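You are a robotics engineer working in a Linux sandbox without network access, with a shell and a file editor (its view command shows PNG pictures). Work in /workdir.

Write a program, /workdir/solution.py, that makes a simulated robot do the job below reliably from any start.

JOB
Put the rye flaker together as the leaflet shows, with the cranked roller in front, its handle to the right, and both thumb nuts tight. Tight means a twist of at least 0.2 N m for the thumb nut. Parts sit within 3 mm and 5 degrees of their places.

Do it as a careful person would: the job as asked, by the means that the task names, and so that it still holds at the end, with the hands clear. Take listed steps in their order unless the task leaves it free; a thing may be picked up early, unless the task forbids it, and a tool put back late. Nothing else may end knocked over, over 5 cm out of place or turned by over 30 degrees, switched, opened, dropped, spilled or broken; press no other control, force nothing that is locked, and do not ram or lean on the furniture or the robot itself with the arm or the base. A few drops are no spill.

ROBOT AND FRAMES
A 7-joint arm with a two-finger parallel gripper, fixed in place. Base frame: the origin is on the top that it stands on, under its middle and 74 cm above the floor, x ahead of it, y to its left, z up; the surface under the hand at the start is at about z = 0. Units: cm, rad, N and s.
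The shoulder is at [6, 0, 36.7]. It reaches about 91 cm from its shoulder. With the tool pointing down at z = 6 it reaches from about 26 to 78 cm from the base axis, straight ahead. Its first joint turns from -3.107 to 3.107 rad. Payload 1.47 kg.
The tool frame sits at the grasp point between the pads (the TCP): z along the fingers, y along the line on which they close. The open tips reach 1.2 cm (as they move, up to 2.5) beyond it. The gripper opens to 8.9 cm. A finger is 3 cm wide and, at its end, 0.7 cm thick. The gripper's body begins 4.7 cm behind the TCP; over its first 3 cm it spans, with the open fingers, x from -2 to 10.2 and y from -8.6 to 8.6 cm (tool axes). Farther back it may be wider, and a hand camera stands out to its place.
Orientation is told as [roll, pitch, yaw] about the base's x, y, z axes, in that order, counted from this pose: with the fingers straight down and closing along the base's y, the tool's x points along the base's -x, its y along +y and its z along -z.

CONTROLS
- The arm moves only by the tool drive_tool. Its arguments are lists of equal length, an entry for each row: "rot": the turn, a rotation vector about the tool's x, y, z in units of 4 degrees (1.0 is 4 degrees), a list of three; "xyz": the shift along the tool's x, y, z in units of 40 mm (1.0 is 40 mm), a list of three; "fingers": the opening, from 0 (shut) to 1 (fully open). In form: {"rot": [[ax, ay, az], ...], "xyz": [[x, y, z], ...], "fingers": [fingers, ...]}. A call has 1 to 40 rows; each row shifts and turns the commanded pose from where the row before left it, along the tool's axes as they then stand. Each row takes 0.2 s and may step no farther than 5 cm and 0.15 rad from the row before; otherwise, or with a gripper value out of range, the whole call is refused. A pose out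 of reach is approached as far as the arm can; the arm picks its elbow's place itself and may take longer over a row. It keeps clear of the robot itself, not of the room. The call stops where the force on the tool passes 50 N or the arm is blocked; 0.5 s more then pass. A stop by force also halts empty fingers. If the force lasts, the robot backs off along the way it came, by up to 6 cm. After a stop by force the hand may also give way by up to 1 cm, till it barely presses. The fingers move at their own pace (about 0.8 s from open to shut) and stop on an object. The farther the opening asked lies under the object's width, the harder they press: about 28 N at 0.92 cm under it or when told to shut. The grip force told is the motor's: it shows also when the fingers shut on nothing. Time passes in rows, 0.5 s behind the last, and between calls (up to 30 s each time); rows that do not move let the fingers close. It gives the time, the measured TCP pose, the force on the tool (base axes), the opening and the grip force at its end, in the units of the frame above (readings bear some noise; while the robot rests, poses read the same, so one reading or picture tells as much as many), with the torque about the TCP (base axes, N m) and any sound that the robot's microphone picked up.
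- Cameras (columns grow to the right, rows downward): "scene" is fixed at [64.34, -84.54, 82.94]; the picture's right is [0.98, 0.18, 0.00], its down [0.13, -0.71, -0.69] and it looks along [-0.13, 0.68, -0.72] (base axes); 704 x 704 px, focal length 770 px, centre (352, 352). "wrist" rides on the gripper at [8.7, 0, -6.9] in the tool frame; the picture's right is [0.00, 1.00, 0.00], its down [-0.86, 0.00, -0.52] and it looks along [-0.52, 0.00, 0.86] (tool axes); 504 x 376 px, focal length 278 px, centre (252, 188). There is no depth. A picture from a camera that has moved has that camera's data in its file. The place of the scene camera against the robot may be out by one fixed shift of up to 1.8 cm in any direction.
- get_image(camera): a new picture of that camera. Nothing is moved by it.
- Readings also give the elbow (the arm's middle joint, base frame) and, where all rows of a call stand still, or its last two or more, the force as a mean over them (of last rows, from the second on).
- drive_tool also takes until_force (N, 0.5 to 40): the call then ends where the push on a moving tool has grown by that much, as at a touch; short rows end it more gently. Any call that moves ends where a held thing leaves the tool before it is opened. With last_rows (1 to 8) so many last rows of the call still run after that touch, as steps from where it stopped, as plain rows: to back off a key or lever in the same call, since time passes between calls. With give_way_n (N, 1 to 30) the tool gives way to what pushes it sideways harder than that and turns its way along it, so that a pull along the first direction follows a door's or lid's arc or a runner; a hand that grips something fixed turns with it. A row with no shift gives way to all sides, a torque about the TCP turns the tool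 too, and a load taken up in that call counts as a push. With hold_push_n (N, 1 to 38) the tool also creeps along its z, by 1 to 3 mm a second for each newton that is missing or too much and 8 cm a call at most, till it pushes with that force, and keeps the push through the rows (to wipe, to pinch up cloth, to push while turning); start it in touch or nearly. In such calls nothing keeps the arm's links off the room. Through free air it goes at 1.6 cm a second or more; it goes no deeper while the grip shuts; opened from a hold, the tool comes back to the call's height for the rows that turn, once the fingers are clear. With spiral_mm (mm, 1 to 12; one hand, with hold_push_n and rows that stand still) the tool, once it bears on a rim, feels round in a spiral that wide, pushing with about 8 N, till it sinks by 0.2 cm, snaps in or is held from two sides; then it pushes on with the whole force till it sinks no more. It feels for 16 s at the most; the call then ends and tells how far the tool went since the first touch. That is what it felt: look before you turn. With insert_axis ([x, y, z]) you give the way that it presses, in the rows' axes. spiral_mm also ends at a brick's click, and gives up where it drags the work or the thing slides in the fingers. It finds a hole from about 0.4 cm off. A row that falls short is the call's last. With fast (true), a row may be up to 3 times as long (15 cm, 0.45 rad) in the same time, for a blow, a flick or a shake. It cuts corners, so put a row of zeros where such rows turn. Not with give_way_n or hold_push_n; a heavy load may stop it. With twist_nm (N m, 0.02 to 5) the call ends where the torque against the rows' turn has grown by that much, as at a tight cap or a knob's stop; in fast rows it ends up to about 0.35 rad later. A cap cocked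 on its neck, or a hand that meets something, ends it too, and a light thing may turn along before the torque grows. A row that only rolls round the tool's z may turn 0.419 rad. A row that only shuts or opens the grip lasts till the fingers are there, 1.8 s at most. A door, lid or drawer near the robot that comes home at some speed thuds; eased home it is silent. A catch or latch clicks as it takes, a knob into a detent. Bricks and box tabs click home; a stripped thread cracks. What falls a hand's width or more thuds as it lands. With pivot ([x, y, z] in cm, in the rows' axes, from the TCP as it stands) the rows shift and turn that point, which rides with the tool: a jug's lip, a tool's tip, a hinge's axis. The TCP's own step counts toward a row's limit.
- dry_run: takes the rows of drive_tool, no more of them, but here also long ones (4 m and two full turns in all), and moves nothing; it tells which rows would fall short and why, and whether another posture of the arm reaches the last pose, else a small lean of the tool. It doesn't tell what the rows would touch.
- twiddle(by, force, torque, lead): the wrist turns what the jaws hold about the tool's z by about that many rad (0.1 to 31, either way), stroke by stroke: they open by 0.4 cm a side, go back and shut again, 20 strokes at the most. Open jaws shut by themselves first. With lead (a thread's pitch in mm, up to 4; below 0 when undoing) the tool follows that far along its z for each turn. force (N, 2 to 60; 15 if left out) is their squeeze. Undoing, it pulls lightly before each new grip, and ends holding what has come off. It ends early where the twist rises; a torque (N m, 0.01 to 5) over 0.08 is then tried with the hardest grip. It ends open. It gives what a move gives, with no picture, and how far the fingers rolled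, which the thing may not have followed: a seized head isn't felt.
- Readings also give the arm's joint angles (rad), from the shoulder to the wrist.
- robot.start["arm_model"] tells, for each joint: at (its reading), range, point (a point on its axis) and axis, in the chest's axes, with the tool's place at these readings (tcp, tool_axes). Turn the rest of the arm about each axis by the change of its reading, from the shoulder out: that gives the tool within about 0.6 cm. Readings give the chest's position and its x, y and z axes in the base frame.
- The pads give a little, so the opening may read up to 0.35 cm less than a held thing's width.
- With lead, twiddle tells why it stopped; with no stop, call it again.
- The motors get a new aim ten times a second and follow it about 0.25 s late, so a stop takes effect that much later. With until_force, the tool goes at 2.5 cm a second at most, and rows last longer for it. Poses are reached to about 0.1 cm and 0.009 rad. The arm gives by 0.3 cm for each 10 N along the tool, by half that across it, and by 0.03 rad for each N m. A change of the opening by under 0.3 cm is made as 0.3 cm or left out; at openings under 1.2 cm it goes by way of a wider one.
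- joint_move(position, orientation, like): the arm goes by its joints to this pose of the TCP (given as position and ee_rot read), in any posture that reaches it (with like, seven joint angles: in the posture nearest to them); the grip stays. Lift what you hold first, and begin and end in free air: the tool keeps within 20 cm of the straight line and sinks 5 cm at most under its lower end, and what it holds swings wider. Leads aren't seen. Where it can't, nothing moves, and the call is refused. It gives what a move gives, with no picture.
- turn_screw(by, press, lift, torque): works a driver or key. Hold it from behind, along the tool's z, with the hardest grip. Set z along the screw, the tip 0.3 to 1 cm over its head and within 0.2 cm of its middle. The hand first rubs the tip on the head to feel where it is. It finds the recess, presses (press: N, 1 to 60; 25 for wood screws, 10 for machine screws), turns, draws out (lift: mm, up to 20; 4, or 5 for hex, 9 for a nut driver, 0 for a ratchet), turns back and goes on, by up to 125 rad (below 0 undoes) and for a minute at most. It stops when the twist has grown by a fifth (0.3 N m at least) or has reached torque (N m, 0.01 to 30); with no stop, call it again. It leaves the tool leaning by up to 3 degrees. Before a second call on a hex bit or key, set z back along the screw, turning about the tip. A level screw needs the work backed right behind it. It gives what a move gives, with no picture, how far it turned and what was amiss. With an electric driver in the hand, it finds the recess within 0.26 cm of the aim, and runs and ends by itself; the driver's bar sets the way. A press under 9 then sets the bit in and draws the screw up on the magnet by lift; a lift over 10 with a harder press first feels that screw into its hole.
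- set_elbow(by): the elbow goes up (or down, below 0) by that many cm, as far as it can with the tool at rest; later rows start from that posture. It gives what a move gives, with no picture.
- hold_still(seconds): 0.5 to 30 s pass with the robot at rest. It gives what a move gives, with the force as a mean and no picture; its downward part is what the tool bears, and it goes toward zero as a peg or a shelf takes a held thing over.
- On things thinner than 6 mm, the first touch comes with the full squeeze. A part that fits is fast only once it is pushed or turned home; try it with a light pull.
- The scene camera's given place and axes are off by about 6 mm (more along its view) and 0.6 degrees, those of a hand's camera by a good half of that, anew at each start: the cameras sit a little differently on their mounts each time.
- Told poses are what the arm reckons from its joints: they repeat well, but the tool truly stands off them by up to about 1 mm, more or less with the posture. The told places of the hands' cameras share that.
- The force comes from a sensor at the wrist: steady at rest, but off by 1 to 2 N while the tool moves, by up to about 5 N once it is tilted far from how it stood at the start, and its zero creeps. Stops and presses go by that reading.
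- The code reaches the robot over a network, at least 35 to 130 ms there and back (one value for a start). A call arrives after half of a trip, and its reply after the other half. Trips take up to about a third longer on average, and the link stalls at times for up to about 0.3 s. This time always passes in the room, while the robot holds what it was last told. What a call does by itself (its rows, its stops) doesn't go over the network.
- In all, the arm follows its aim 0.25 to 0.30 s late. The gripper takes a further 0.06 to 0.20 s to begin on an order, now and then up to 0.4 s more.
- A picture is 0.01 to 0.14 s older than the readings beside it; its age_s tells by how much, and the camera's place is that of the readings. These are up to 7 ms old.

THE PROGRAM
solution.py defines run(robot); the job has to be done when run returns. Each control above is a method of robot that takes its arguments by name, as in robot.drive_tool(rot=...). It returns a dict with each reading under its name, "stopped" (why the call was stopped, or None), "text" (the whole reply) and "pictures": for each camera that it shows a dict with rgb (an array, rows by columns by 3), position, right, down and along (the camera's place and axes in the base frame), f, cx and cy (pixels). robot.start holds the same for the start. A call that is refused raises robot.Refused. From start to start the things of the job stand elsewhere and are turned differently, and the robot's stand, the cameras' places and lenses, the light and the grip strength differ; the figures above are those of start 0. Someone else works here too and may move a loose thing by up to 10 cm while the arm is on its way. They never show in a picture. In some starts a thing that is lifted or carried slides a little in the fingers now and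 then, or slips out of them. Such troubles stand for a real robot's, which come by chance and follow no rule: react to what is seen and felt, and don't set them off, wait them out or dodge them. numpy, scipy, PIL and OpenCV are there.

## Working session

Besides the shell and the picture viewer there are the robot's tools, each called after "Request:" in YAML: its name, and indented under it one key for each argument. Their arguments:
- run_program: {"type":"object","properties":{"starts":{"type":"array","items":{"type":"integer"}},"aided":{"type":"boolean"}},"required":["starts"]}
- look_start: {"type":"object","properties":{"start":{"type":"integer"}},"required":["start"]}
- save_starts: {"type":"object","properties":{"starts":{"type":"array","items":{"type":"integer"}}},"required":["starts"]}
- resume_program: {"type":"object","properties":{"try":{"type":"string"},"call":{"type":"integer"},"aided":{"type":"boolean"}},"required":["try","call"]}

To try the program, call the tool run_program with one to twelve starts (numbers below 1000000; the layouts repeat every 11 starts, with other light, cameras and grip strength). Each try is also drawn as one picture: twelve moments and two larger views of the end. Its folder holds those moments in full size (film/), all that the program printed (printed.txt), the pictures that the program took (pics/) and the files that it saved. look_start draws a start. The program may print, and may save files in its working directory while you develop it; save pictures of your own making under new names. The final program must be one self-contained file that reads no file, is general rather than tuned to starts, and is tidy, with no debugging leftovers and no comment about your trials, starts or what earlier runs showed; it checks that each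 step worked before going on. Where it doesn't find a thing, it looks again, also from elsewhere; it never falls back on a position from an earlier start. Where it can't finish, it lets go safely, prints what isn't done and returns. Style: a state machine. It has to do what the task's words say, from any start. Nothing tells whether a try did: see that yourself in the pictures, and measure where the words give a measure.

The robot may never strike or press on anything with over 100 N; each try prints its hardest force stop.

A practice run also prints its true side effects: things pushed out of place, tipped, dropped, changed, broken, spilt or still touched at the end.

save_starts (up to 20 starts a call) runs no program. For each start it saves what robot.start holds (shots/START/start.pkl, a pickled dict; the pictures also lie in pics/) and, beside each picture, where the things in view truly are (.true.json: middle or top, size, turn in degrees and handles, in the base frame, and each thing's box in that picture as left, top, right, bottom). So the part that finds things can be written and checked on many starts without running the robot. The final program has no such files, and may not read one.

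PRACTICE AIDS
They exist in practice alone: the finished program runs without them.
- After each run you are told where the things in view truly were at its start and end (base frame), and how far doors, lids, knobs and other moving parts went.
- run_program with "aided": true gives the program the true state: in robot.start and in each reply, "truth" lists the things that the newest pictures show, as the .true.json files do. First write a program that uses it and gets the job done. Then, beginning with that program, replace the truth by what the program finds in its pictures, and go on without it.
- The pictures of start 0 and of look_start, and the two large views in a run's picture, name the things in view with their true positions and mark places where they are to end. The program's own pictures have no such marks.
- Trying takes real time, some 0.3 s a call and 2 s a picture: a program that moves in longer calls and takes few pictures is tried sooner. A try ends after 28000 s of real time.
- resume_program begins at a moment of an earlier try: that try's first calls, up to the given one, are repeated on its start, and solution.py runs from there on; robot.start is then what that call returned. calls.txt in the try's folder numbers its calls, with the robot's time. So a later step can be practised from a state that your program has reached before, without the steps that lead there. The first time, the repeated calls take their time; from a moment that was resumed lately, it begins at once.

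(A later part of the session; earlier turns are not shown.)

```bash
cd /workdir && cat src/j_job.py; cat w/dbg.py w/kinds.py w/pickonly.py; cat w/L.py
```

```text
# ---------------------------------------------------------------- the job

MOST_TRIES = 20  # plans and troubles in one step


class Job:
    """The state machine. Each state is a method that returns the next state; a Trouble leads to `recover`."""

    def __init__(self, robot):
        self.robot, self.hand = robot, Hand(robot)
        self.arm, self.world, self.planner = self.hand.arm, self.hand.world, self.hand.planner
        self.eyes = Eyes(self.hand)
        self.step = self.thing = self.grip = self.path = None
        self.parking = False  # the thing in hand is only to be set down elsewhere
        self.fallen = set()  # the kinds of which a part may have fallen
        self.tries = collections.Counter()

    def run(self):
        state = self.rise
        while state:
            try:
                state = state()
            except (Trouble, self.robot.Refused) as trouble:
                print("trouble:", trouble)
                state = self.recover

    @property
    def frame(self):
        return self.world.one("frame")

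    def seat(self, height=0.0):
        """The pose of the part that far over its seat."""
        return shifted(self.frame.T @ self.path[-1], height * UP)

    # ------------------------------------------------------------ getting to know the table

    def rise(self):
        """Bring the hand high over the table, away from the walls and from the arm itself."""
        arm, world = self.arm, self.world
        world.add_table(View(self.robot.start["pictures"]["scene"]))
        cells = world.cells(radius=55.0)
        cramped = np.maximum(18 - world.inside_rim(cells), 0) + np.maximum(38 - arm.joints.radius(cells.T), 0)
        start = cells[np.argmin(np.linalg.norm(cells - arm.aim[:3, 3], axis=1) + 5 * cramped)]
        for x, y in (arm.aim[:2, 3], start[:2]):
            arm.line(pose((x, y, 36.0), arm.aim[:3, :3]))
        arm.unwind()
        return self.survey

    def survey(self):
        """Look over the table for the leaflet and the frame."""
        eyes, world = self.eyes, self.world
        self.tries[None] += 4
        eyes.scan()
        if eyes.views and not world.one("leaflet"):
            eyes.spot_leaflet()
        if not world.one("leaflet"):
            raise Trouble("the leaflet was not found")
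        world.unknown = 11.0
        T, score = eyes.search("frame", world.cells(), [np.eye(4)], eyes.views)
        if score < DOUBTFUL:
            raise Trouble("the frame was not found")
        world.things.append(Thing("frame", T))
        return self.calibrate

    def calibrate(self):
        """See the frame from all sides; that tells how the camera sits on the hand."""
        eyes, frame, leaflet, views = self.eyes, self.frame, self.world.one("leaflet"), []
        for turn in (-2.4, -0.8, 0.8, 2.4):
            views += self.hand.look_at(frame.at + 7 * UP, 22.0, turns=(turn, 0.8 * turn, 1.15 * turn), pitches=(0, 0.2))
        eyes.views += views
        if len(views) < 3 or not eyes.calibrate(frame, views):
            self.world.forget(frame)
            raise Trouble("the frame does not look as it should")
        leaflet.T = Search("leaflet", eyes.views).settle(leaflet.T, 1.0)[0]
        return self.find

    def find(self):
        """Look for the missing parts: where one was lost, then all over the table, then lying in any way."""
        eyes, world, lost = self.eyes, self.world, self.hand.lost
        world.unknown, self.hand.lost = 11.0, None
        if lost is not None:
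            eyes.look_round(lost, 36.0, (0, -1.6, 1.6))
        eyes.spot_parts(world.cells() if lost is None else world.cells(lost, 25.0), self.fallen)
        for scan in range(3):
            if world.missing():
                eyes.scan()
                eyes.spot_parts(world.cells(), self.fallen | set(world.missing() if scan else ()))
        world.unknown, eyes.views = 8.5, []
        if world.missing():
            print("not found:", ", ".join(world.missing()))
        return self.choose

    # ------------------------------------------------------------ taking a part

    def choose(self):
        """Take up the leaflet's next step."""
        self.step = next((step for step in STEPS if step not in self.world.seated), None)
        if self.step is None:
            return self.inspect
        return self.plan if self.world.loose(self.step.kind) else self.give_up

    def plan(self):
        """Choose a part and a grip; a part may first have to go to a better place."""
        self.tries[self.step] += 1
        if self.hand.lost is not None:
            return self.find
        if self.tries[self.step] > MOST_TRIES:
            return self.give_up
        self.thing = self.world.loose(self.step.kind)[0]
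        if self.thing.kind == "catcher" and self.thing.carrier:
            return self.push
        move = self.planner.move_for(self.step)
        if move is None:
            print(f"no way to bring the {self.step.kind} to its seat")
            return self.give_up
        self.thing, self.grip, self.parking = move
        return self.reach

    def reach(self):
        """Go over the part and look at it once more: it or a neighbour may have been moved."""
        thing, grip, before = self.thing, self.grip, self.thing.T
        self.arm.grip(grip.opening)
        self.hand.travel(backed(grip.tool(before), APPROACH))
        view = self.hand.look()
        if not self.eyes.measure(thing, view):
            self.hand.lose(thing if thing.carrier in (None, self.frame) else thing.carrier, thing.middle)
            raise Trouble(f"the {thing.kind} is not where it was")
        far, angle = gap(before, thing.T)
        if self.eyes.notice_changes(view, [thing, thing.carrier]) or far > 1.5 or angle > 0.3:
            return self.plan
        return self.take if np.isfinite(self.planner.pick_cost(thing, thing.T, grip)) else self.plan

    def take(self):
        """Come down round the part, grip it and lift it clear."""
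        hand, thing = self.hand, self.thing
        tool = self.grip.tool(thing.T)
        hand.line(backed(tool, 5.5))
        if hand.feel(backed(tool, 4.0), 5.0, 2.5) or not self.eyes.still_there(thing, hand.look()):
            raise Trouble(f"the {thing.kind} is no longer before the fingers")
        if hand.feel(tool, 5.0, 2.5) and gap(self.arm.tool, tool)[0] > 0.2:
            raise Trouble(f"the fingers met something on the way to the {thing.kind}")
        guided = thing.carrier is self.frame
        hand.close_on(thing, self.grip)
        if not guided:
            hand.line(shifted(tool, LIFT * UP), speed=8.0)
        elif hand.feel(shifted(tool, (self.step.entry + 0.6) * UP), 10.0, 2.5):
            return self.screw if thing.kind == "nut" else self.insert
        return self.park if self.parking else self.carry

    def park(self):
        """Set the part down on a free place, or in its rest or holder."""
        hand, thing, grip = self.hand, self.thing, self.grip
        seating = self.planner.seating(thing, self.step) if thing.kind == self.step.kind else ()
        place = self.planner.parking(thing, thing.T, grip, seating) or self.planner.parking(thing, thing.T, grip, ())
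        if place is None:
            raise Trouble(f"no place to set the {thing.kind} down")
        T, carrier = place
        hand.travel(grip.tool(shifted(T, 5 * UP)))
        hand.unloaded = self.arm.rest()
        view = hand.look()
        with contextlib.suppress(Trouble):  # a part that hangs askew is set down all the same
            hand.follow_slide(view)
        if carrier:
            slot = inverse(carrier.T) @ T
            self.eyes.measure(carrier, view)
            T = carrier.T @ slot
        hand.bring(shifted(T, LIFT * UP), speed=8.0, settle=1)
        hand.lead(T, 0.5 if carrier else 1.2)
        hand.let_go(T, carrier)
        return self.plan

    # ------------------------------------------------------------ seating it

    def carry(self):
        """Bring the part over its seat."""
        planner, thing = self.planner, self.thing
        self.path = planner.way_in(thing, planner.ways_in(thing, self.step), self.grip)[1]
        if self.path is None:
            return self.park
        self.hand.travel(self.grip.tool(self.frame.T @ self.path[0]))
        return self.align

    def align(self):
        """Measure the part and the frame in one picture, from high up and again just over the guides."""
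        hand = self.hand
        hand.unloaded = self.arm.rest()
        for height in (1.1, 0.7):
            view = hand.look()
            slid = hand.follow_slide(view)
            if not self.eyes.measure_frame(view):
                if not self.eyes.measure(self.frame, view):
                    raise Trouble("the frame is not where it was")
                return self.back_out
            if slid and self.planner.way_in(self.thing, [(0, self.path)], self.grip)[1] is None:
                return self.back_out
            hand.bring(shifted(self.frame.T @ self.path[1], (self.step.entry + height) * UP), speed=8.0, settle=2)
        return {"catcher": self.slide, "nut": self.screw}.get(self.step.kind, self.insert)

    def insert(self):
        self.hand.lead(self.seat(), min(1.3, self.step.entry - 0.5))
        self.hand.let_go(self.seat(), self.frame)
        return self.check

    def slide(self):
        """Lower the catcher before its rails and slide it in as far as the hand can go."""
        hand, start = self.hand, self.frame.T @ self.path[1]
        hand.lead(shifted(start, -0.1 * UP), 0.6)
        hand.line(shifted(self.arm.aim, 0.15 * UP))
        hand.lead(self.seat(), 0.3, self.frame.T[:3, 1], beyond=0.0)
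        hand.let_go(self.seat(-0.1), self.frame)
        return self.push

    def push(self):
        """Push the catcher home."""
        hand, catcher = self.hand, self.thing
        tools = self.planner.shove(placed(inverse(self.frame.T), catcher.at)[1], [catcher], 0.2)
        if tools is None:
            raise Trouble("no room to push the catcher")
        above, start, end, away = tools
        self.arm.grip(STRADDLE)
        hand.travel(above)
        if hand.feel(start, 5.0, 2.5):
            raise Trouble("the fingers met something before the catcher")
        hand.feel(end, 4.0 + self.tries[self.step], 2.0)
        hand.line(away, speed=10.0, settle=1)
        return self.check

    def screw(self):
        """Put the nut on its stud and turn it till it is tight."""
        self.hand.lead(self.seat(THREAD_START), 0.55)
        twist = 0.0
        for _ in range(6):
            twist = max(twist, self.arm.tighten())
            if twist > 0.8 * NUT_TWIST:
                break
        self.hand.gripped = 0.0
        self.hand.let_go(self.seat(), self.frame)
        if twist < TIGHT:
            raise Trouble("the nut does not come tight")
        return self.check

    def check(self):
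        """See that the part sits in its seat."""
        view = self.hand.look()
        self.eyes.measure_frame(view)
        if not self.eyes.in_seat(self.thing, self.step, [view]):
            raise Trouble(f"the {self.thing.kind} does not sit in its seat")
        self.world.seated[self.step] = self.thing
        return self.choose

    # ------------------------------------------------------------ troubles and the end

    def recover(self):
        """Get clear of whatever went wrong, and go on from what is known now."""
        arm, hand = self.arm, self.hand
        self.tries[self.step] += 2
        if self.tries[self.step] > MOST_TRIES:
            return self.give_up
        if self.step is None:
            return self.find if self.frame else self.rise
        if hand.load:
            return self.back_out
        if self.thing not in self.world.things and self.thing.carrier in (None, self.frame):
            self.fallen.add(self.thing.kind)
        arm.grip(max(arm.opening, arm.width, self.grip.loose))
        if arm.aim[2, 3] < STUD_TOP + 4:
            arm.feel(backed(arm.aim, APPROACH), 10.0)
        return self.plan

    def back_out(self):
        """Draw the held part out of its guides; try again once, and after that grip it anew."""
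        arm, frame = self.arm, self.frame
        self.tries[self.step] += 1
        rise = STUD_TOP + 1.5 - self.planner.lowest(arm.aim, arm.width, self.hand.load)
        if np.linalg.norm((arm.aim[:3, 3] - frame.at)[:2]) > 18:
            rise = LIFT
        self.hand.feel(shifted(arm.aim, max(rise, 0.5) * UP), 20.0, 2.5)
        return self.park if self.parking or self.tries[self.step] % 6 < 3 else self.carry

    def inspect(self):
        """Look at the whole flaker from two sides, with the hand well clear."""
        eyes, world = self.eyes, self.world
        eyes.look_round(self.frame.at + 10 * UP, 30.0, (-1.2, 1.2))
        views, eyes.views = eyes.views, []
        for step, thing in list(world.seated.items()):
            shown = sum(len(visible_edges(thing.shape, thing.T, view, world.shapes([thing]))[0]) for view in views)
            if shown > 100 and not eyes.in_seat(thing, step, views):
                del world.seated[step]
                return self.choose
        print("the flaker is together")
        return None

    def give_up(self):
        """Set down what is held, go clear and tell what is left."""
        arm, hand = self.arm, self.hand
        try:
            if hand.load:
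                self.park()
        except (Trouble, self.robot.Refused):
            if hand.load:
                arm.feel(shifted(arm.aim, -arm.aim[2, 3] * UP), 4.0)
                arm.grip(self.grip.loose)
        arm.feel(shifted(arm.aim, APPROACH * UP), 10.0)
        print("not done:", ", ".join(step.kind for step in STEPS if step not in self.world.seated))
        return None


def run(robot):
    Job(robot).run()
import pickle, time, sys
np.set_printoptions(precision=2, suppress=True, linewidth=200)
_LOG = open('log.txt', 'w')
def log(*a): print(*a, file=_LOG, flush=True)
_print = print
def print(*a, **k):
    _print(*a, **k)
    if 'file' not in k: _print('>>>', *a, file=_LOG, flush=True)
_shots = []
class Spy:
    def __init__(s, r): s.r = r; s.start = r.start; s.Refused = r.Refused; s.n = 0; s.job = None
    def __getattr__(s, name):
        def f(**k):
            try: o = getattr(s.r, name)(**k)
            except s.r.Refused as e:
                s.n += 1; log(s.n, name, 'REFUSED', e); raise
            s.n += 1
            if name == 'get_image':
                p = dict(o['pictures'][k['camera']]); j = s.job
                p.update(tag='%d %s' % (s.n, j.state), cam=k['camera'], truth=o.get('truth'), width=j.arm.width, n=s.n, state=j.state, mount=j.hand.mount.copy() if j.step else j.hand.mount,
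                         things=[(t.kind, t.T.copy()) for t in j.world.things], held=j.hand.load and (j.thing.kind, j.grip.hold.copy()), held_index=j.hand.load and j.world.things.index(j.thing))
                _shots.append(p); log(s.n, 'picture', len(_shots) - 1)
            elif 'position' in o:
                opt = {a: b for a, b in k.items() if a not in ('rot', 'xyz', 'fingers', 'position', 'orientation', 'like', 'insert_axis')}
                log(s.n, name[:5], len(k.get('xyz', [])), opt or '', 't', o['time'], np.array(o['position']), 'F', np.array(o['ft_force']), 'w', o['width'], o['grasp_force'],
                    'q', np.round(o['joint angles'], 1) if name in ('joint_move', 'set_elbow') else '', (o['stopped'] or '')[:90], {a: b for a, b in o.items() if a not in KEYS and 'stopped' not in a} or '')
                if name == 'twiddle' or 'spiral_mm' in k: log('   TEXT', o['text'].split('chest axes')[-1].split('\n', 1)[-1].replace('\n', ' | '), o['ft_torque'])
            return o
        return f
KEYS = ('stopped', 'text', 'time', 'position', 'ee_rot', 'ft_force', 'ft_torque', 'width', 'grasp_force', 'joint angles', 'elbow', 'chest position', 'chest axes', 'pictures', 'truth', 'mean force', "joints allow a turn about the tool's z of")
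def _wrap(name):
    f = getattr(Job, name)
    def g(self):
        self.state = name; t0 = time.process_time()
        log('==', name, self.step and self.step.kind, self.thing and self.thing.kind)
        try: return f(self)
        finally:
            if time.process_time() - t0 > 3: log('   cpu', round(time.process_time() - t0, 1))
            if name == 'find': log('   ', ' | '.join('%s %s %d' % (t.kind, t.at[:2], np.degrees(yaw_of(t.T))) for t in self.world.things), 'missing', self.world.missing())
            if name == 'plan' and self.grip: log('    grip tilt %d w %.1f cost %.2f park %s at %s' % (np.degrees(np.arccos(min(1, -self.grip.tool(self.thing.T)[2, 2]))), self.grip.width, self.grip.cost, self.parking, self.thing.at))
            if name == 'calibrate': log('    mount', self.hand.mount[:3, 3], np.degrees(turn_vector(self.hand.mount[:3, :3])))
    setattr(Job, name, g)
for _n in STATES if 'STATES' in globals() else 'rise survey calibrate plan reach take park carry align insert slide push screw check recover back_out find inspect give_up'.split():
    if hasattr(Job, _n): _wrap(_n)
_fit = fit
_names = {id(v): k for k, v in SHAPES.items()}
def fit(shape, T, views, others=(), slack=0.6, play=ON_TABLE, about=None, calibrate=False):
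    U, sc = _fit(shape, T, views, others, slack, play, about, calibrate)
    if sys._getframe(1).f_code.co_name not in ('settle', 'spot_riders', '<genexpr>'):
        A = T if about is None else about
        log('    fit', _names.get(id(shape)), 'score %.2f' % sc, 'd', A[:3, :3].T @ (U[:3, 3] - T[:3, 3]), 'r', np.degrees(A[:3, :3].T @ turn_vector(U[:3, :3] @ T[:3, :3].T)))
    return U, sc
_among = Search.among
def among(self, cells, ways):
    T, sc = _among(self, cells, ways); log('    among', self.kind, '%.2f' % sc, T[:3, 3], 'up %.2f' % T[2, 2]); return T, sc
Search.among = among
_measure = Eyes.measure
def measure(self, thing, view):
    T = thing.T; ok = _measure(self, thing, view); log('    measure', thing.kind, ok, thing.at - T[:3, 3], round(np.degrees(gap(T, thing.T)[1]), 1), err(thing)); return ok
Eyes.measure = measure
_in_seat = Eyes.in_seat
def in_seat(self, thing, step, views):
    ok = _in_seat(self, thing, step, views); log('    in_seat', thing.kind, ok, err(thing)); return ok
Eyes.in_seat = in_seat
KIND={'flaker frame':'frame','enamel catcher':'catcher','bronze bearing':'bearing','black keeper':'keeper','green panel':'panel','cranked roller':'cranked roller','plain roller':'plain roller','top plate':'plate','copper hopper':'hopper','thumb nut':'nut','panel holder':'holder','roller rest':'rest','leaflet':'leaflet'}
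def err(thing):
    if not _shots or not _shots[-1]['truth']: return ''
    c = [t for t in _shots[-1]['truth'] if KIND.get(t['name']) == thing.kind]
    if not c: return ''
    mid = placed(thing.T, thing.shape.middle)
    t = min(c, key=lambda t: np.linalg.norm(mid - t['centre']))
    n = TURNS[thing.kind]
    return 'ERR %s %.1f tilt %.1f/%s' % (thing.T[:3, :3].T @ (mid - t['centre']), np.degrees(wrap((yaw_of(thing.T) - np.radians(t['yaw'])) * n) / n), np.degrees(np.arccos(min(1, thing.T[2, 2]))), t['tilt'])
_mh = Hand.follow_slide
def follow_slide(self, view):
    r = _mh(self, view); log('    hold', 'SLID' if r else '', err(self.load[0])); return r
Hand.follow_slide = follow_slide
_mf = Eyes.measure_frame
def measure_frame(self, view):
    r = _mf(self, view); F = self.world.one('frame'); log('    frame', r, F.at, round(np.degrees(yaw_of(F.T)), 2), err(F)); return r
Eyes.measure_frame = measure_frame
def run(robot):
    spy = Spy(robot); job = spy.job = Job(spy); job.state = ''
    try: job.run()
    finally:
        pickle.dump(_shots, open('shots.pkl', 'wb'))
        pickle.dump({k: v for k, v in robot.start.items()}, open('start.pkl', 'wb'))
KINDS=['cranked roller','plain roller','panel','keeper','nut','hopper','plate']; NDROPS=3; ALONG=True


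# dev harness: take each part, let it fall, find it, take it again; nothing is seated
import random
_todo = [k for k in KINDS]
_state = {'left': NDROPS}
def choose(self):
    if not _todo: return None
    self.step = next(s for s in STEPS if s.kind == _todo[0])
    return self.plan if self.world.loose(self.step.kind) else self.give_up
def _next(self, ok):
    log('!! RESULT', _todo[0], 'ok' if ok else 'FAIL', 'left', _state['left']); _todo.pop(0); _state['left'] = NDROPS
_give_up = Job.give_up
def give_up(self):
    try: _give_up(self)
    except Exception as e: log('!! give_up raised', repr(e))
    self.hand.load = None
    if self.step is None: return None
    _next(self, False); return self.choose
def carry(self):
    hand, arm, P = self.hand, self.arm, self.planner
    if _state['left'] == 0:
        self.park(); _next(self, True); return self.choose
    _state['left'] -= 1; self.tries[self.step] = 0
    self.path = P.way_in(self.thing, P.ways_in(self.thing, self.step), self.grip)[1]
    r = self.path and P.route(arm.aim, arm.q, self.grip.tool(self.frame.T @ self.path[0]), arm.width, hand.load)
    if r:
        for T in r[0]: hand.line(T)
        if _state['left'] == NDROPS - 2 and ALONG:
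            q = r[1] + random.uniform(0.2, 0.9) * (r[3] - r[1]); arm.swing(arm.joints.forward(q)[0], q)
    keep = arm.opening
    log('!! drop', self.thing.kind, arm.aim[:3, 3])
    arm.grip(arm.width + 0.5); arm.rest(2); arm.grip(keep); arm.rest(2); hand.check_load()
    log('!! did not fall'); return self.carry
_find = Job.find
def find(self):
    n = len(_shots); r = _find(self)
    if self.step:
        seen = {}
        for p in _shots[n:]:
            for t in p['truth'] or []:
                if KIND.get(t['name']) == self.step.kind: seen[tuple(t['centre'])] = (t['size'], t['yaw'], t['tilt'], t['foot_top_z'])
        log('!! truth', n, len(_shots), seen, 'known', [(t.middle, round(t.T[2, 2], 2)) for t in self.world.all(self.step.kind)])
    return r
def _w(f):
    def g(self):
        self.state = f.__name__; return f(self)
    return g
Job.choose, Job.give_up, Job.carry, Job.find = choose, _w(give_up), _w(carry), find
World.missing = lambda self, m=World.missing: [k for k in m(self) if k in _todo or k not in KINDS]
import os; os.environ['OPENBLAS_NUM_THREADS']='1'
import sys,glob,pickle,json,time; sys.path.insert(0,'/workdir/w')
from vw import load, mont
for f in sorted(glob.glob('/workdir/src/[a-z]_*.py')): exec(compile(open(f).read(),f,'exec'))
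np.set_printoptions(precision=2,suppress=True,linewidth=170)
exec('def draw'+open('/workdir/w/dims.py').read().split('def draw')[1].split('def fitdims')[0])
def start(s): return pickle.load(open(f'/workdir/shots/{s}/start.pkl','rb'))
KIND={'flaker frame':'frame','enamel catcher':'catcher','bronze bearing':'bearing','black keeper':'keeper','green panel':'panel','cranked roller':'cranked roller','plain roller':'plain roller','top plate':'plate','copper hopper':'hopper','thumb nut':'nut','panel holder':'holder','roller rest':'rest','leaflet':'leaflet'}
def true_pose(t):
    k=KIND.get(t['name']); 
    if k is None: return None,None
    c=np.array(t['centre'],float); T=upright(c[0],c[1],np.radians(t['yaw']),t['foot_top_z'][0])
    if k=='frame': T=T@pose((0,2.25,0))
    if k=='catcher': T=T@pose((0,1,0))
    if k=='leaflet': T=T@pose((0,-9.65,0))
    if 'roller' in k: T[:3,3]=t['handles'][0]
    return k,T
def truths(shots):
    d={}
    for p in shots:
        for t in p['truth'] or []: d[(t['name'],tuple(np.round(np.array(t['centre'])/2)))]=t
    return [true_pose(t) for t in d.values() if t['name'] in KIND]
def topview(items,F,ext=28,k=10,label=''):
    im=np.full((2*ext*k,2*ext*k,3),255,np.uint8); B=inverse(F)
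    for g in range(-25,26,5):
        c=int((ext+g)*k); cv2.line(im,(c,0),(c,2*ext*k),(225,225,225)); cv2.line(im,(0,c),(2*ext*k,c),(225,225,225))
    for shape,T in items:
        for so in shape.solids:
            P=placed(B@T,so.corners)[:,:2]*(1,-1)
            cv2.polylines(im,[cv2.convexHull(((P+ext)*k).astype(np.int32))],True,(150,60,0),1)
    r=placed(B,(6,0,0))[:2]*(1,-1); cv2.line(im,(ext*k,ext*k),tuple(((r+ext)*k).astype(int)),(0,0,255))
    cv2.putText(im,label,(5,20),0,.7,(0,0,0),2); return im
def rebuild(run,i):
    sh=load(run+'/'); p=sh[i]; st=pickle.load(open('/workdir/runs/%s/start.pkl'%run,'rb')); J=Joints(st); W=World(J); P=Planner(W)
    W.add_table(View(st['pictures']['scene']))
    for o in sh:
        if o['state'] in ('survey','gather','find'): W.add_table(View(o))
    W.things=[Thing(k,T) for k,T in p['things']]
    if W.one('leaflet'): W.square_walls()
    F=W.one('frame')
    for t in W.things:
        for c in W.things:
            if c.kind in CARRIED and t.kind in CARRIED[c.kind][0] and np.linalg.norm((t.at-c.at)[:2])<5: t.carrier=c
        if F and t is not F and any(s.kind==t.kind and np.linalg.norm(placed(F.T,s.seat)-t.at)<.5 for s in STEPS): t.carrier=F
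    for s in STEPS:
        for t in W.things:
            if F and s.kind==t.kind and np.linalg.norm(placed(F.T,s.seat)-t.at)<.5: W.seated[s]=t
    return sh,J,W,P
def view(p):
    v=View(p,p['mount'].copy()); v.tool=v.told@inverse(HAND_CAMERA); v.blockers=[(finger_shape(p['width']),v.tool),(STAND,np.eye(4))]; return v
```

```bash
cd /workdir && cat w/t36.py w/crops.py w/ed.py w/show.py; cat w/t9.py w/t28.py; ls runs | tail -30
```

```text
exec(open('/workdir/w/crops.py').read())
ims=[]; WS=float(os.environ.get('WS',.5)); WG=float(os.environ.get('WG',.1))
sel=[int(a) for a in sys.argv[2:]] or range(len(CASES))
for n in sel:
    run,kind,at,a,b=CASES[n]
    sh=load(run+'/'); t0=time.time(); ii=range(a,a+3 if b-a>5 else b)
    vs=[view(sh[i]) for i in ii]; things=[Thing(k,T) for k,T in sh[a]['things']]
    H=Hunt(kind,vs,things); J=Joints(pickle.load(open('/workdir/runs/%s/start.pkl'%run,'rb'))); W=World(J)
    for o in sh:
        if o['state'] in ('survey',): W.add_table(View(o))
    lost=np.r_[at[:2],0]+(3,4,0)
    pl=list(H.places(W.cells(lost,25.)))
    p0=min(pl,key=lambda p:np.linalg.norm(p-at)); p0=p0 if np.linalg.norm(p0-at)<6 else np.array(at)+(1,1,1); fits=H.near(p0); top=best_of(fits)[1]; T,sc=max([f for f in fits if f[1]>=.85*top],key=lambda f:np.dot(tally(H.shape,f[0],vs,H.others),(2,-1)))
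    print(n,kind,'err',placed(T,H.shape.middle)-at,'up %.2f'%T[2,2],np.array([f[1] for f in fits]),'%.0fs'%(time.time()-t0),flush=True)
    v=max(vs,key=lambda v:v.sees(placed(T,H.shape.filling),H.others).mean()+0.01*v.camera[2,2]); c=v.project(np.array(at,float)); r=v.f*max(4,SHAPES[kind].radius*1.4)/np.linalg.norm(v.eye-at)
    M=np.array([[125/r,0,125-c[0]*125/r],[0,125/r,125-c[1]*125/r]]); im=cv2.warpAffine(np.ascontiguousarray(v.rgb[:,:,::-1]),M,(250,250),flags=cv2.INTER_CUBIC)
    for p in v.project(placed(T,visible_edges(H.shape,T,v,H.others)[0]))@M[:,:2].T+M[:,2]: cv2.circle(im,(int(p[0]*8),int(p[1]*8)),6,(255,0,255),-1,cv2.LINE_AA,3)
    cv2.putText(im,'%d %.2f'%(n,sc),(3,14),0,.5,(0,255,255)); ims.append(im)
while len(ims)%6: ims.append(ims[0]*0)
cv2.imwrite(sys.argv[1],np.vstack([np.hstack(ims[i:i+6]) for i in range(0,len(ims),6)]))
exec(open('/workdir/w/L.py').read())
CASES=[('023_start23','panel',(52.5,-16.2,1.6),75,108),('023_start23','nut',(29.5,-28.3,1.2),231,236),('023_start23','hopper',(36.7,-34.8,2.3),274,312),('023_start23','plate',(31.4,-13.7,3.2),322,327),
('023_start13','cranked roller',(42.3,-11.3,4.7),23,57),('023_start13','panel',(61.2,5.0,1.6),80,83),('023_start13','keeper',(59.4,3.6,2.5),98,141),('023_start13','nut',(49.9,-0.3,1.1),202,207),('023_start13','nut',(25.1,4.0,2.1),219,255),
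('023_start1007','cranked roller',(23.2,-36.8,4.5),24,29),('023_start1007','panel',(38.3,-36.5,1.6),84,87),('023_start1027','cranked roller',(48.5,-2.6,7.4),23,59),('023_start1027','panel',(73.2,10.5,3.7),94,131),('023_start1027','nut',(49.9,6.1,2.7),226,268),('023_start1027','plate',(45.2,13.2,3.3),339,344),('023_start1027','plain roller',(53.1,-8.8,2),68,73),('023_start23','hopper',(1.9,-24.9,3.6),253,270),('023_start13','plain roller',(55.9,-17.4,2),66,71)]
if sys.argv[0].endswith('crops.py'):
  ims=[]
  for run,kind,at,a,b in CASES:
    sh=load(run+'/'); best=[]
    for i in range(a,min(b,a+5)):
        v=view(sh[i]); P=np.array([at],float)
        if v.sees(P)[0] and v.within(v.project(P),40)[0]: best.append((np.linalg.norm(v.eye-at)+15*v.camera[2,2]*-1,i,v))
    if not best: ims.append(np.zeros((250,250,3),np.uint8)); continue
    _,i,v=min(best,key=lambda t:t[0]); c=v.project(np.array(at,float)); r=v.f*max(6,SHAPES[kind].radius*1.4)/np.linalg.norm(v.eye-at)
    M=np.array([[125/r,0,125-c[0]*125/r],[0,125/r,125-c[1]*125/r]]); im=cv2.warpAffine(np.ascontiguousarray(v.rgb[:,:,::-1]),M,(250,250),flags=cv2.INTER_CUBIC)
    cv2.putText(im,'%d %s %d'%(len(ims),kind[:7],i),(3,14),0,.5,(0,255,255)); ims.append(im)
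  cv2.imwrite('/workdir/w/a.png',np.vstack([np.hstack(ims[i:i+6]) for i in range(0,18,6)]))
def sub(f,a,b):
    f='/workdir/src/'+f if '/' not in f else f
    s=open(f).read(); assert s.count(a)==1,(f,a,s.count(a)); open(f,'w').write(s.replace(a,b))
def cut(f,a,b,new):
    f='/workdir/src/'+f if '/' not in f else f
    s=open(f).read(); i=s.index(a); j=s.index(b,i) if b else len(s); open(f,'w').write(s[:i]+new+s[j:])
exec(open('/workdir/w/L.py').read())
# show.py run idx[,idx..] [k] [raw]
sh=load(sys.argv[1]+'/'); ims=[]
k=float(sys.argv[3]) if len(sys.argv)>3 else 1.5
for i in map(int,sys.argv[2].split(',')):
    p=sh[i]; v=View(p,p['mount'] if p['cam']=='wrist' else None)
    tool=v.told@inverse(HAND_CAMERA); v.blockers=[(finger_shape(p['width']),tool)] if p['cam']=='wrist' else []
    items=[(SHAPES[a],T) for a,T in p['things']]
    if p['held']:
        H=tool@p['held'][1]; c=[j for j,(a,T) in enumerate(p['things']) if a==p['held'][0]]
        j=p.get('held_index',c[0]); items[j]=(items[j][0],H)
    im=cv2.resize(np.ascontiguousarray(v.rgb[:,:,::-1]),None,fx=k,fy=k,interpolation=cv2.INTER_CUBIC)
    if 'raw' not in sys.argv:
      for shape,T in items:
        P,_=visible_edges(shape,T,v,[o for o in items if o[1] is not T])
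        for a in (v.project(placed(T,P))+.5)*k-.5: cv2.circle(im,(int(a[0]*8),int(a[1]*8)),6,(255,0,255),-1,cv2.LINE_AA,3)
    cv2.putText(im,'%d: %s'%(i,p['tag']),(3,14),0,.5,(0,255,255)); ims.append(im)
n=2 if k>1.1 else 3
while len(ims)%n and len(ims)>n: ims.append(ims[0]*0)
cv2.imwrite('/workdir/w/a.png',np.vstack([np.hstack(ims[i:i+n]) for i in range(0,len(ims),n)]))
exec(open('/workdir/w/L.py').read())
def layout(s):
    sh=load('007_start%d/'%s); tr=truths(sh); J=Joints(start(s)); W=World(J); P=Planner(W)
    for p in sh:
        if p['tag']!='scene0': W.add_table(View(p))
    W.things=[Thing(k,T) for k,T in tr]; W.square_walls(); F=W.one('frame'); W.unknown=8.5
    for t in W.things:
        if 'roller' in t.kind: t.carrier=W.one('rest')
        if t.kind=='panel': t.carrier=W.one('holder')
    return J,W,P,F
def go(P,now,goal,width,load):
    q=P.joints.solve(now)
    if q is None: q=P.joints.solve(now,P.joints.solve(shifted(now,-3*UP)))
    if q is None: print('NOQ',end=' '); return goal
    r=P.route(now,q,goal,width,load)
    if r is None: print('NOROUTE',end=' ')
    elif len(r[0])>2 or len(r[2])>2: print('bend%d,%d'%(len(r[0]),len(r[2])),end=' ')
    return goal
def do(P,W,F,step,now):
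    t0=time.time()
    for rep in range(4):
        r=P.move_for(step)
        if not r: break
        t,g,park=r; go(P,now,backed(g.tool(t.T),APPROACH),g.opening,None); now=shifted(g.tool(t.T),LIFT*UP); t.carrier=None
        if not park: break
        print('(park %s p%.0f w%.1f)'%(t.kind[:4],np.degrees(np.arccos(min(1,-now[2,2]))),g.width),end=' ')
        T,c=P.parking(t,t.T,g,P.seating(t,step) if t.kind==step.kind else ()); go(P,now,g.tool(shifted(T,5*UP)),g.width,(t,g)); t.T,t.carrier=T,c; now=shifted(g.tool(T),7*UP)
    if r and not r[2]:
        c,path=P.way_in(t,P.ways_in(t,step),g); go(P,now,g.tool(F.T@path[0]),g.width,(t,g)); now=shifted(g.tool(F.T@path[-1]),7*UP)
        print('%s p%.0f w%.1f %s%.0fs |'%(step.kind[:4],np.degrees(np.arccos(min(1,-now[2,2]))),g.width,'y%.1f,%.1f '%(path[1][1,3],path[2][1,3]) if step.kind=='catcher' else '',time.time()-t0),end=' ',flush=True)
    else: t=W.loose(step.kind)[0]; print('%s FAIL %.0fs |'%(step.kind,time.time()-t0),end=' ',flush=True)
    t.T=F.T@pose(step.seat); t.carrier=F; W.seated[step]=t
    return now
if sys.argv[0].endswith('t9.py'):
  for s in map(int,sys.argv[1:]):
    J,W,P,F=layout(s); print('\n',s,end=' '); now=tool_pose(F.at+30*UP,J.bearing(F.at)+PI)
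    for step in STEPS: now=do(P,W,F,step,now)
exec(open('/workdir/w/t9.py').read())
rng=np.random.default_rng(int(sys.argv[1]))
s=int(sys.argv[1])
for k,step in enumerate(STEPS):
    if k and STEPS[k-1].kind==step.kind: continue
    for n,lie in enumerate(lies(step.kind)):
        if n==0 and step.kind not in CARRIER: continue
        J,W,P,F=layout(s); now=tool_pose(F.at+30*UP,J.bearing(F.at)+PI)
        for st in STEPS[:k]:
            t=W.loose(st.kind)[0]; t.T=F.T@pose(st.seat); t.carrier=F; W.seated[st]=t
        parts=W.loose(step.kind); t=parts[0]
        for o in parts[1:]: W.things.remove(o)
        t.carrier=None
        for _ in range(200):
            at=t.at+rng.normal(0,6,3); T=upright(at[0],at[1],rng.uniform(0,6.3))@lie
            if W.room(t.shape,T,[t])>0.5: break
        t.T=T
        print('\n',s,step.kind,n,'r%.0f'%J.radius(t.at),end=' '); do(P,W,F,step,now)
010_start3
011_start0
012_start0
013_start0
013_start3
014_start0
014_start1
014_start7
015_start0
015_start1
016_start10
016_start2
016_start3
016_start4
016_start5
016_start6
016_start7
016_start9
017_start10
017_start6
017_start8
018_start2
018_start3
018_start4
018_start9
019_start23
023_start1007
023_start1027
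023_start13
023_start23
```

```bash
cd /workdir && for r in 023_start23 023_start13 023_start1007 023_start1027; do echo "#### $r"; grep -E ">>>|!!" runs/$r/log.txt | cut -c1-230 | awk '{k=substr($0,1,60)} k==p{n++; next} {if(n) print "   (x" n+1 ")"; n=0; print; p=k}' ; done | grep -v "^!! truth" | head -150
```

```text
#### 023_start23
!! drop cranked roller [ 22.87 -28.1   17.93]
>>> trouble: the cranked roller has left the fingers
>>> trouble: the cranked roller has left the fingers
!! drop cranked roller [ 22.77 -28.11  17.91]
>>> trouble: the cranked roller has left the fingers
!! RESULT cranked roller ok left 0
!! drop plain roller [ 21.82 -35.65  13.92]
>>> trouble: the plain roller has left the fingers
!! drop plain roller [ 35.67 -25.32  16.46]
>>> trouble: the plain roller has left the fingers
!! drop plain roller [ 35.71 -25.19  19.59]
>>> trouble: the plain roller has left the fingers
!! RESULT plain roller ok left 0
!! drop panel [ 59.43 -25.56  16.13]
>>> trouble: the panel has left the fingers
!! drop panel [ 50.62 -16.35  24.16]
>>> trouble: the panel has left the fingers
>>> not found: panel
>>> trouble: the panel has left the fingers
>>> not found: panel
!! drop panel [ 59.34 -31.01  16.08]
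>>> trouble: the panel has left the fingers
>>> not found: panel
!! RESULT panel ok left 0
>>> trouble: the keeper has left the fingers
!! drop keeper [48.48 -4.84 16.1 ]
>>> trouble: the keeper has left the fingers
!! drop keeper [ 52.95 -37.74  13.39]
>>> trouble: the keeper has left the fingers
>>> trouble: the keeper has left the fingers
>>> trouble: the keeper is no longer before the fingers
>>> trouble: no place to set the keeper down
   (x3)
>>> not done: catcher, bearing, bearing, cranked roller, plain roller, keeper, keeper, panel, panel, plate, nut, nut, hopper
!! RESULT keeper FAIL left 0
!! drop nut [ 40.53 -31.12  13.01]
>>> trouble: the nut has left the fingers
!! drop nut [ 38.1  -19.33  17.75]
>>> trouble: the nut has left the fingers
>>> no way to bring the nut to its seat
>>> not done: catcher, bearing, bearing, cranked roller, plain roller, keeper, keeper, panel, panel, plate, nut, nut, hopper
!! RESULT nut FAIL left 1
!! drop hopper [  1.7  -25.12  17.04]
>>> trouble: the hopper has left the fingers
!! drop hopper [ 34.41 -24.06  21.29]
>>> trouble: the hopper has left the fingers
>>> not found: hopper
>>> not done: catcher, bearing, bearing, cranked roller, plain roller, keeper, keeper, panel, panel, plate, nut, nut, hopper
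!! RESULT hopper FAIL left 1
!! drop plate [ 23.76 -10.05  16.56]
>>> trouble: the plate has left the fingers
!! drop plate [ 31.84 -13.73  19.06]
>>> trouble: the plate has left the fingers
>>> trouble: the plate is no longer before the fingers
   (x6)
>>> not done: catcher, bearing, bearing, cranked roller, plain roller, keeper, keeper, panel, panel, plate, nut, nut, hopper
!! RESULT plate FAIL left 1
#### 023_start13
!! drop cranked roller [ 39.33 -14.21  17.98]
>>> trouble: the cranked roller has left the fingers
!! drop cranked roller [ 44.95 -11.72  19.48]
>>> trouble: the cranked roller has left the fingers
>>> not found: cranked roller
>>> not done: catcher, bearing, bearing, cranked roller, plain roller, keeper, keeper, panel, panel, plate, nut, nut, hopper
!! RESULT cranked roller FAIL left 1
!! drop plain roller [ 45.69 -18.68  13.99]
>>> trouble: the plain roller has left the fingers
!! drop plain roller [ 49.32 -15.27  14.69]
>>> trouble: the plain roller has left the fingers
>>> no way to bring the plain roller to its seat
>>> not done: catcher, bearing, bearing, cranked roller, plain roller, keeper, keeper, panel, panel, plate, nut, nut, hopper
!! RESULT plain roller FAIL left 1
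!! drop panel [68.42 13.89 16.21]
>>> trouble: the panel has left the fingers
!! drop panel [63.99  6.56 22.33]
>>> trouble: the panel has left the fingers
!! drop panel [68.6  13.91 16.21]
!! did not fall
!! RESULT panel ok left 0
!! drop keeper [57.21 34.66 13.4 ]
>>> trouble: the keeper has left the fingers
!! drop keeper [62.81 -0.1  20.21]
>>> trouble: the keeper has left the fingers
>>> not found: keeper
>>> trouble: no place to set the keeper down
   (x3)
>>> trouble: the keeper has left the fingers
>>> not found: keeper
>>> trouble: no place to set the keeper down
   (x2)
>>> not done: catcher, bearing, bearing, cranked roller, plain roller, keeper, keeper, panel, panel, plate, nut, nut, hopper
!! RESULT keeper FAIL left 1
!! drop nut [38.29 -3.61 17.02]
>>> trouble: the nut has left the fingers
!! drop nut [49.65 -2.71 19.63]
>>> trouble: the nut has left the fingers
!! drop nut [31.87  7.67 13.01]
>>> trouble: the nut has left the fingers
>>> trouble: the nut has left the fingers
>>> not found: nut
>>> trouble: no free way
>>> no way to bring the nut to its seat
>>> not done: catcher, bearing, bearing, cranked roller, plain roller, keeper, keeper, panel, panel, plate, nut, nut, hopper
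!! RESULT nut FAIL left 0
!! drop hopper [ 24.34 -29.16  17.05]
>>> trouble: the hopper has left the fingers
>>> no way to bring the hopper to its seat
>>> not done: catcher, bearing, bearing, cranked roller, plain roller, keeper, keeper, panel, panel, plate, nut, nut, hopper
!! RESULT hopper FAIL left 2
!! drop plate [23.72  3.14 13.95]
>>> trouble: the plate has left the fingers
!! drop plate [35.61  3.8  18.36]
>>> trouble: the plate has left the fingers
!! drop plate [35.23  2.86 15.56]
>>> trouble: the plate has left the fingers
>>> trouble: the plate stops 1.5 cm short of its place
   (x3)
>>> trouble: the plate stops 1.6 cm short of its place
>>> trouble: the plate stops 1.5 cm short of its place
   (x2)
>>> not done: catcher, bearing, bearing, cranked roller, plain roller, keeper, keeper, panel, panel, plate, nut, nut, hopper
!! RESULT plate FAIL left 0
#### 023_start1007
!! drop cranked roller [ 13.22 -35.14  17.97]
>>> trouble: the cranked roller has left the fingers
!! drop cranked roller [ 28.12 -35.94  20.7 ]
>>> trouble: the cranked roller has left the fingers
>>> trouble: the cranked roller is not where it was
>>> trouble: the cranked roller is not where it was
>>> trouble: the cranked roller is not where it was
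>>> trouble: the cranked roller is not where it was
>>> trouble: the cranked roller is not where it was
>>> not done: catcher, bearing, bearing, cranked roller, plain roller, keeper, keeper, panel, panel, plate, nut, nut, hopper
!! RESULT cranked roller FAIL left 1
!! drop plain roller [ 14.3  -42.82  13.97]
>>> trouble: the plain roller has left the fingers
>>> trouble: the fingers met something on the way to the plain roller
   (x6)
>>> not done: catcher, bearing, bearing, cranked roller, plain roller, keeper, keeper, panel, panel, plate, nut, nut, hopper
!! RESULT plain roller FAIL left 2
!! drop panel [ 52.48 -32.49  18.21]
>>> trouble: the panel has left the fingers
!! drop panel [ 40.96 -31.09  24.41]
>>> trouble: the panel has left the fingers
!! drop panel [ 52.7  -32.45  16.2 ]
!! did not fall
!! RESULT panel ok left 0
!! drop keeper [ 33.12 -47.51  16.63]
>>> trouble: the keeper has left the fingers
```

```bash
cd /workdir && for r in runs/01[678]*; do awk '/^== take panel panel/{f=1} f&&/picture/{n++} f&&/^== (carry|park)/{print prev; f=0} {if($0~/drive/)prev=$0}' $r/log.txt | sed 's/.* w //' ; done | sort | uniq -c
```

```text
      1 0.38 25.7 q   
      1 0.38 25.9 q   
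      1 0.39 25.1 q   
      1 0.39 25.9 q   
      1 0.4 25.3 q   
      3 0.4 25.8 q   
      1 0.41 25.6 q   
      1 0.41 25.9 q   
```

```bash
cd /workdir && grep -n "plate stops" runs/023_start13/log.txt | head -2; n=$(grep -n "plate stops" runs/023_start13/log.txt | head -1 | cut -d: -f1); sed -n "$((n-75)),$((n-35))p" runs/023_start13/log.txt | cut -c1-200; echo; echo ----; n=$(grep -n "met something on the way to the plain" runs/023_start1007/log.txt | head -1 | cut -d: -f1); sed -n "$((n-25)),$((n+3))p" runs/023_start1007/log.txt | cut -c1-220
```

```text
1663:>>> trouble: the plate stops 1.5 cm short of its place
1732:>>> trouble: the plate stops 1.5 cm short of its place
== take plate plate
1132 drive 1  t 1858.7 [35.01  3.13  8.88] F [-0.7 -0.2 -0.4] w 5.92 0.0 q   
1133 drive 4 {'until_force': 5.0} t 1860.1 [35.01  3.18  7.3 ] F [-0.6  0.  -0.5] w 5.92 0.1 q   
1134 picture 291
    fit plate score 0.67 d [-0.02  0.02 -0.02] r [ 0.26 -0.2  -0.03]
1135 drive 8 {'until_force': 5.0} t 1862.6 [35.    3.11  3.32] F [-0.3  0.  -0.5] w 5.92 0.1 q   
1136 drive 1  t 1863.8 [34.97  3.16  3.31] F [-0.8 -0.5 -0.4] w 3.87 25.4 q   
1137 drive 2  t 1864.9 [34.97  3.16  3.31] F [-0.4 -0.4 -0.8] w 3.87 24.6 q   
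1138 picture 292
    fit plate score 0.66 d [ 0.02 -0.02  0.01] r [ 0.07 -0.29 -0.02]
1139 drive 3  t 1866.4 [35.    3.16  5.56] F [-0.7 -0.3 -3.8] w 3.87 25.3 q   
== park plate plate
1140 drive 4  t 1868.8 [34.97  3.14 13.54] F [-0.6 -0.2 -3.5] w 3.87 25.0 q   
1141 joint 0  t 1869.9 [40.   11.04 12.34] F [-1.  -0.4 -3.6] w 3.87 24.6 q [ 0.3  0.1  0.1  2.7 -0.   0.4 -1. ]  
1142 drive 3  t 1871.2 [39.98 10.93  8.39] F [-0.5 -0.3 -3.4] w 3.87 24.9 q   
1143 drive 3  t 1872.4 [39.97 10.94  8.41] F [-0.6 -0.2 -3.5] w 3.87 24.5 q   
1144 picture 293
    fit None score 0.85 d [-0.01  0.    0.4 ] r [-0.07 -0.32 -0.03]
    fit None score 0.86 d [-0.01  0.    0.4 ] r [-0.07 -0.32 -0.03]
    fit None score 0.85 d [-0.01  0.    0.  ] r [-0.05 -0.24 -0.02]
    fit None score 0.86 d [-0.01  0.    0.  ] r [-0.06 -0.24 -0.03]
    hold SLID ERR [-0.03 -0.02 -0.04] -0.4 tilt 0.0/0
1145 drive 4  t 1875.1 [39.98 10.93  5.88] F [-1.1 -0.1 -3.5] w 3.87 24.9 q   
1146 drive 7 {'until_force': 4.0} t 1876.4 [39.93 10.91  5.27] F [-0.8 -0.1 -3.6] w 3.87 24.9 q  stopped in row 3: the force on the tool changed by as much as was asked; the commanded pos 
1147 drive 3  t 1877.6 [39.96 10.91  5.27] F [-1.9 -0.6  2.1] w 3.87 25.0 q   
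1148 drive 1  t 1878.5 [39.84 10.94  5.28] F [-0.6  0.3 -3.3] w 3.87 25.2 q   
1149 drive 6 {'until_force': 4.0} t 1879.5 [39.91 10.89  5.28] F [-0.4  0.  -3.5] w 3.87 24.7 q  stopped in row 2: the force on the tool changed by as much as was asked; the commanded pos 
1150 drive 3  t 1880.7 [39.93 10.9   5.28] F [-1.2 -0.5  1.8] w 3.87 24.9 q   
1151 drive 2  t 1881.8 [39.87 10.81  5.48] F [-0.8  0.  -3.4] w 3.87 24.5 q   
1152 drive 6 {'until_force': 4.0} t 1882.9 [39.83 10.8   5.27] F [-0.8 -0.1 -3.1] w 3.87 25.0 q  stopped in row 3: the force on the tool changed by as much as was asked; the commanded pos 
1153 drive 3  t 1884.2 [39.95 10.77  5.25] F [-0.8  0.4 -0.8] w 3.87 24.9 q   
1154 drive 2  t 1885.2 [40.01 11.07  5.47] F [-0.8 -0.2 -3.6] w 3.87 24.7 q   
1155 drive 6 {'until_force': 4.0} t 1886.5 [40.04 11.07  5.25] F [-0.7 -0.3 -3.5] w 3.87 25.1 q  stopped in row 3: the force on the tool changed by as much as was asked; the commanded pos 
1156 drive 3  t 1887.7 [40.07 11.08  5.25] F [-2.  -0.6  1.8] w 3.87 25.1 q   
1157 drive 1  t 1888.6 [39.93 11.08  5.26] F [-0.7 -0.2 -3.3] w 3.87 24.7 q   
1158 drive 6 {'until_force': 4.0} t 1889.6 [39.94 11.08  5.26] F [-0.7  0.  -3.6] w 3.87 24.9 q  stopped in row 2: the force on the tool changed by as much as was asked; the commanded pos 
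1159 drive 3  t 1890.8 [39.97 11.08  5.26] F [-2.  -0.6  2. ] w 3.87 24.7 q   
1160 drive 1  t 1891.7 [39.94 11.07  5.26] F [-0.6 -0.3 -3.3] w 3.87 24.9 q   
1161 drive 6 {'until_force': 4.0} t 1892.8 [39.91 11.06  5.27] F [-0.9  0.  -3.4] w 3.87 25.0 q  stopped in row 2: the force on the tool changed by as much as was asked; the commanded pos 
1162 drive 3  t 1894.0 [39.93 11.06  5.26] F [-2.  -0.3  2. ] w 3.87 25.0 q   
1163 drive 1  t 1894.9 [39.8  11.07  5.26] F [-0.7  0.  -3.4] w 3.87 24.5 q   

----
225 joint 0  t 392.8 [ 15.15 -47.    26.33] F [ 0.1 -0.1 -0.4] w 8.89 0.1 q [-1.3  0.  -0.   2.2  0.   0.8 -0. ]  
226 picture 60
227 drive 1  t 393.7 [ 15.15 -47.    26.33] F [ 0.1  0.  -0.4] w 8.89 0.0 q   
228 joint 0  t 396.3 [ 10.08 -43.53  26.33] F [ 0.  -0.1 -0.1] w 8.89 0.0 q [-1.3 -0.  -0.1  2.3 -0.1  0.9  1.6]  
229 picture 61
230 drive 1  t 397.2 [ 10.1  -43.54  26.34] F [ 0.  -0.1 -0.1] w 8.89 0.1 q   
231 joint 0  t 401.7 [ 18.54 -41.93  26.35] F [ 0.   0.  -0.1] w 8.89 0.1 q [-1.1 -0.  -0.2  2.3  0.1  0.9 -1.6]  
232 picture 62
    leaflet [ 38.51 -51.55] -179 | frame [ 38.19 -35.05] -174 | rest [ 13.39 -38.77] 11 | holder [ 52.47 -35.25] 0 | panel [ 52.46 -37.99] 0 | panel [ 52.45 -32.51] -179 | plate [ 14.07 -19.45] 32 | catcher [ 69.33 -36.9
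!! truth 60 63 {(14.4, -42.4, 7.8): ([11.2, 4.0, 4.0], -169.0, 11, [5.4, 10.1])} known [(array([ 14.37, -42.44,   7.82]), np.float64(1.0))]
== plan plain roller plain roller
    grip tilt 0 w 4.0 cost 0.00 park False at [ 14.37 -42.44   7.82]
== reach plain roller plain roller
233 drive 1  t 405.0 [ 18.53 -41.93  26.34] F [ 0.1 -0.1 -0.1] w 6.01 0.0 q   
234 joint 0  t 406.2 [ 14.41 -42.44  15.8 ] F [-0.1  0.  -0.2] w 6.01 0.0 q [-1.3  0.2 -0.   2.4  0.   0.6 -1.6]  
235 picture 63
    measure rest True [-0.   -0.05 -0.03] 0.1 ERR [-0.01 -0.02 -0.02] 0.2 tilt 0.0/0
    fit plain roller score 0.74 d [ 0.08  0.03 -0.  ] r [-0.    0.   -0.04]
    measure plain roller True [ 0.08 -0.   -0.03] 0.1 ERR [ 0.04 -0.06 -0.01] 0.1 tilt 0.0/11
== take plain roller plain roller
236 drive 1  t 407.6 [ 14.43 -42.44  14.26] F [ 0.1  0.  -0.2] w 6.01 0.0 q   
237 drive 4 {'until_force': 5.0} t 409.0 [ 14.41 -42.43  12.69] F [0. 0. 0.] w 6.01 0.0 q   
238 picture 64
    fit plain roller score 0.78 d [-0.12 -0.01 -0.1 ] r [0.   0.73 0.05]
239 drive 8 {'until_force': 5.0} t 410.8 [ 14.51 -42.45  11.07] F [0.2 0.3 0.9] w 6.01 0.4 q  stopped in row 6: the force on the tool changed by as much as was asked; the commanded pos 
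>>> trouble: the fingers met something on the way to the plain roller
== recover plain roller plain roller
240 drive 1  t 411.6 [ 14.5  -42.45  11.07] F [0.2 0.2 0.7] w 6.01 0.1 q   
241 drive 15 {'until_force': 10.0} t 415.2 [ 14.5  -42.46  18.12] F [ 0.1  0.  -0.2] w 6.01 0.0 q   
```

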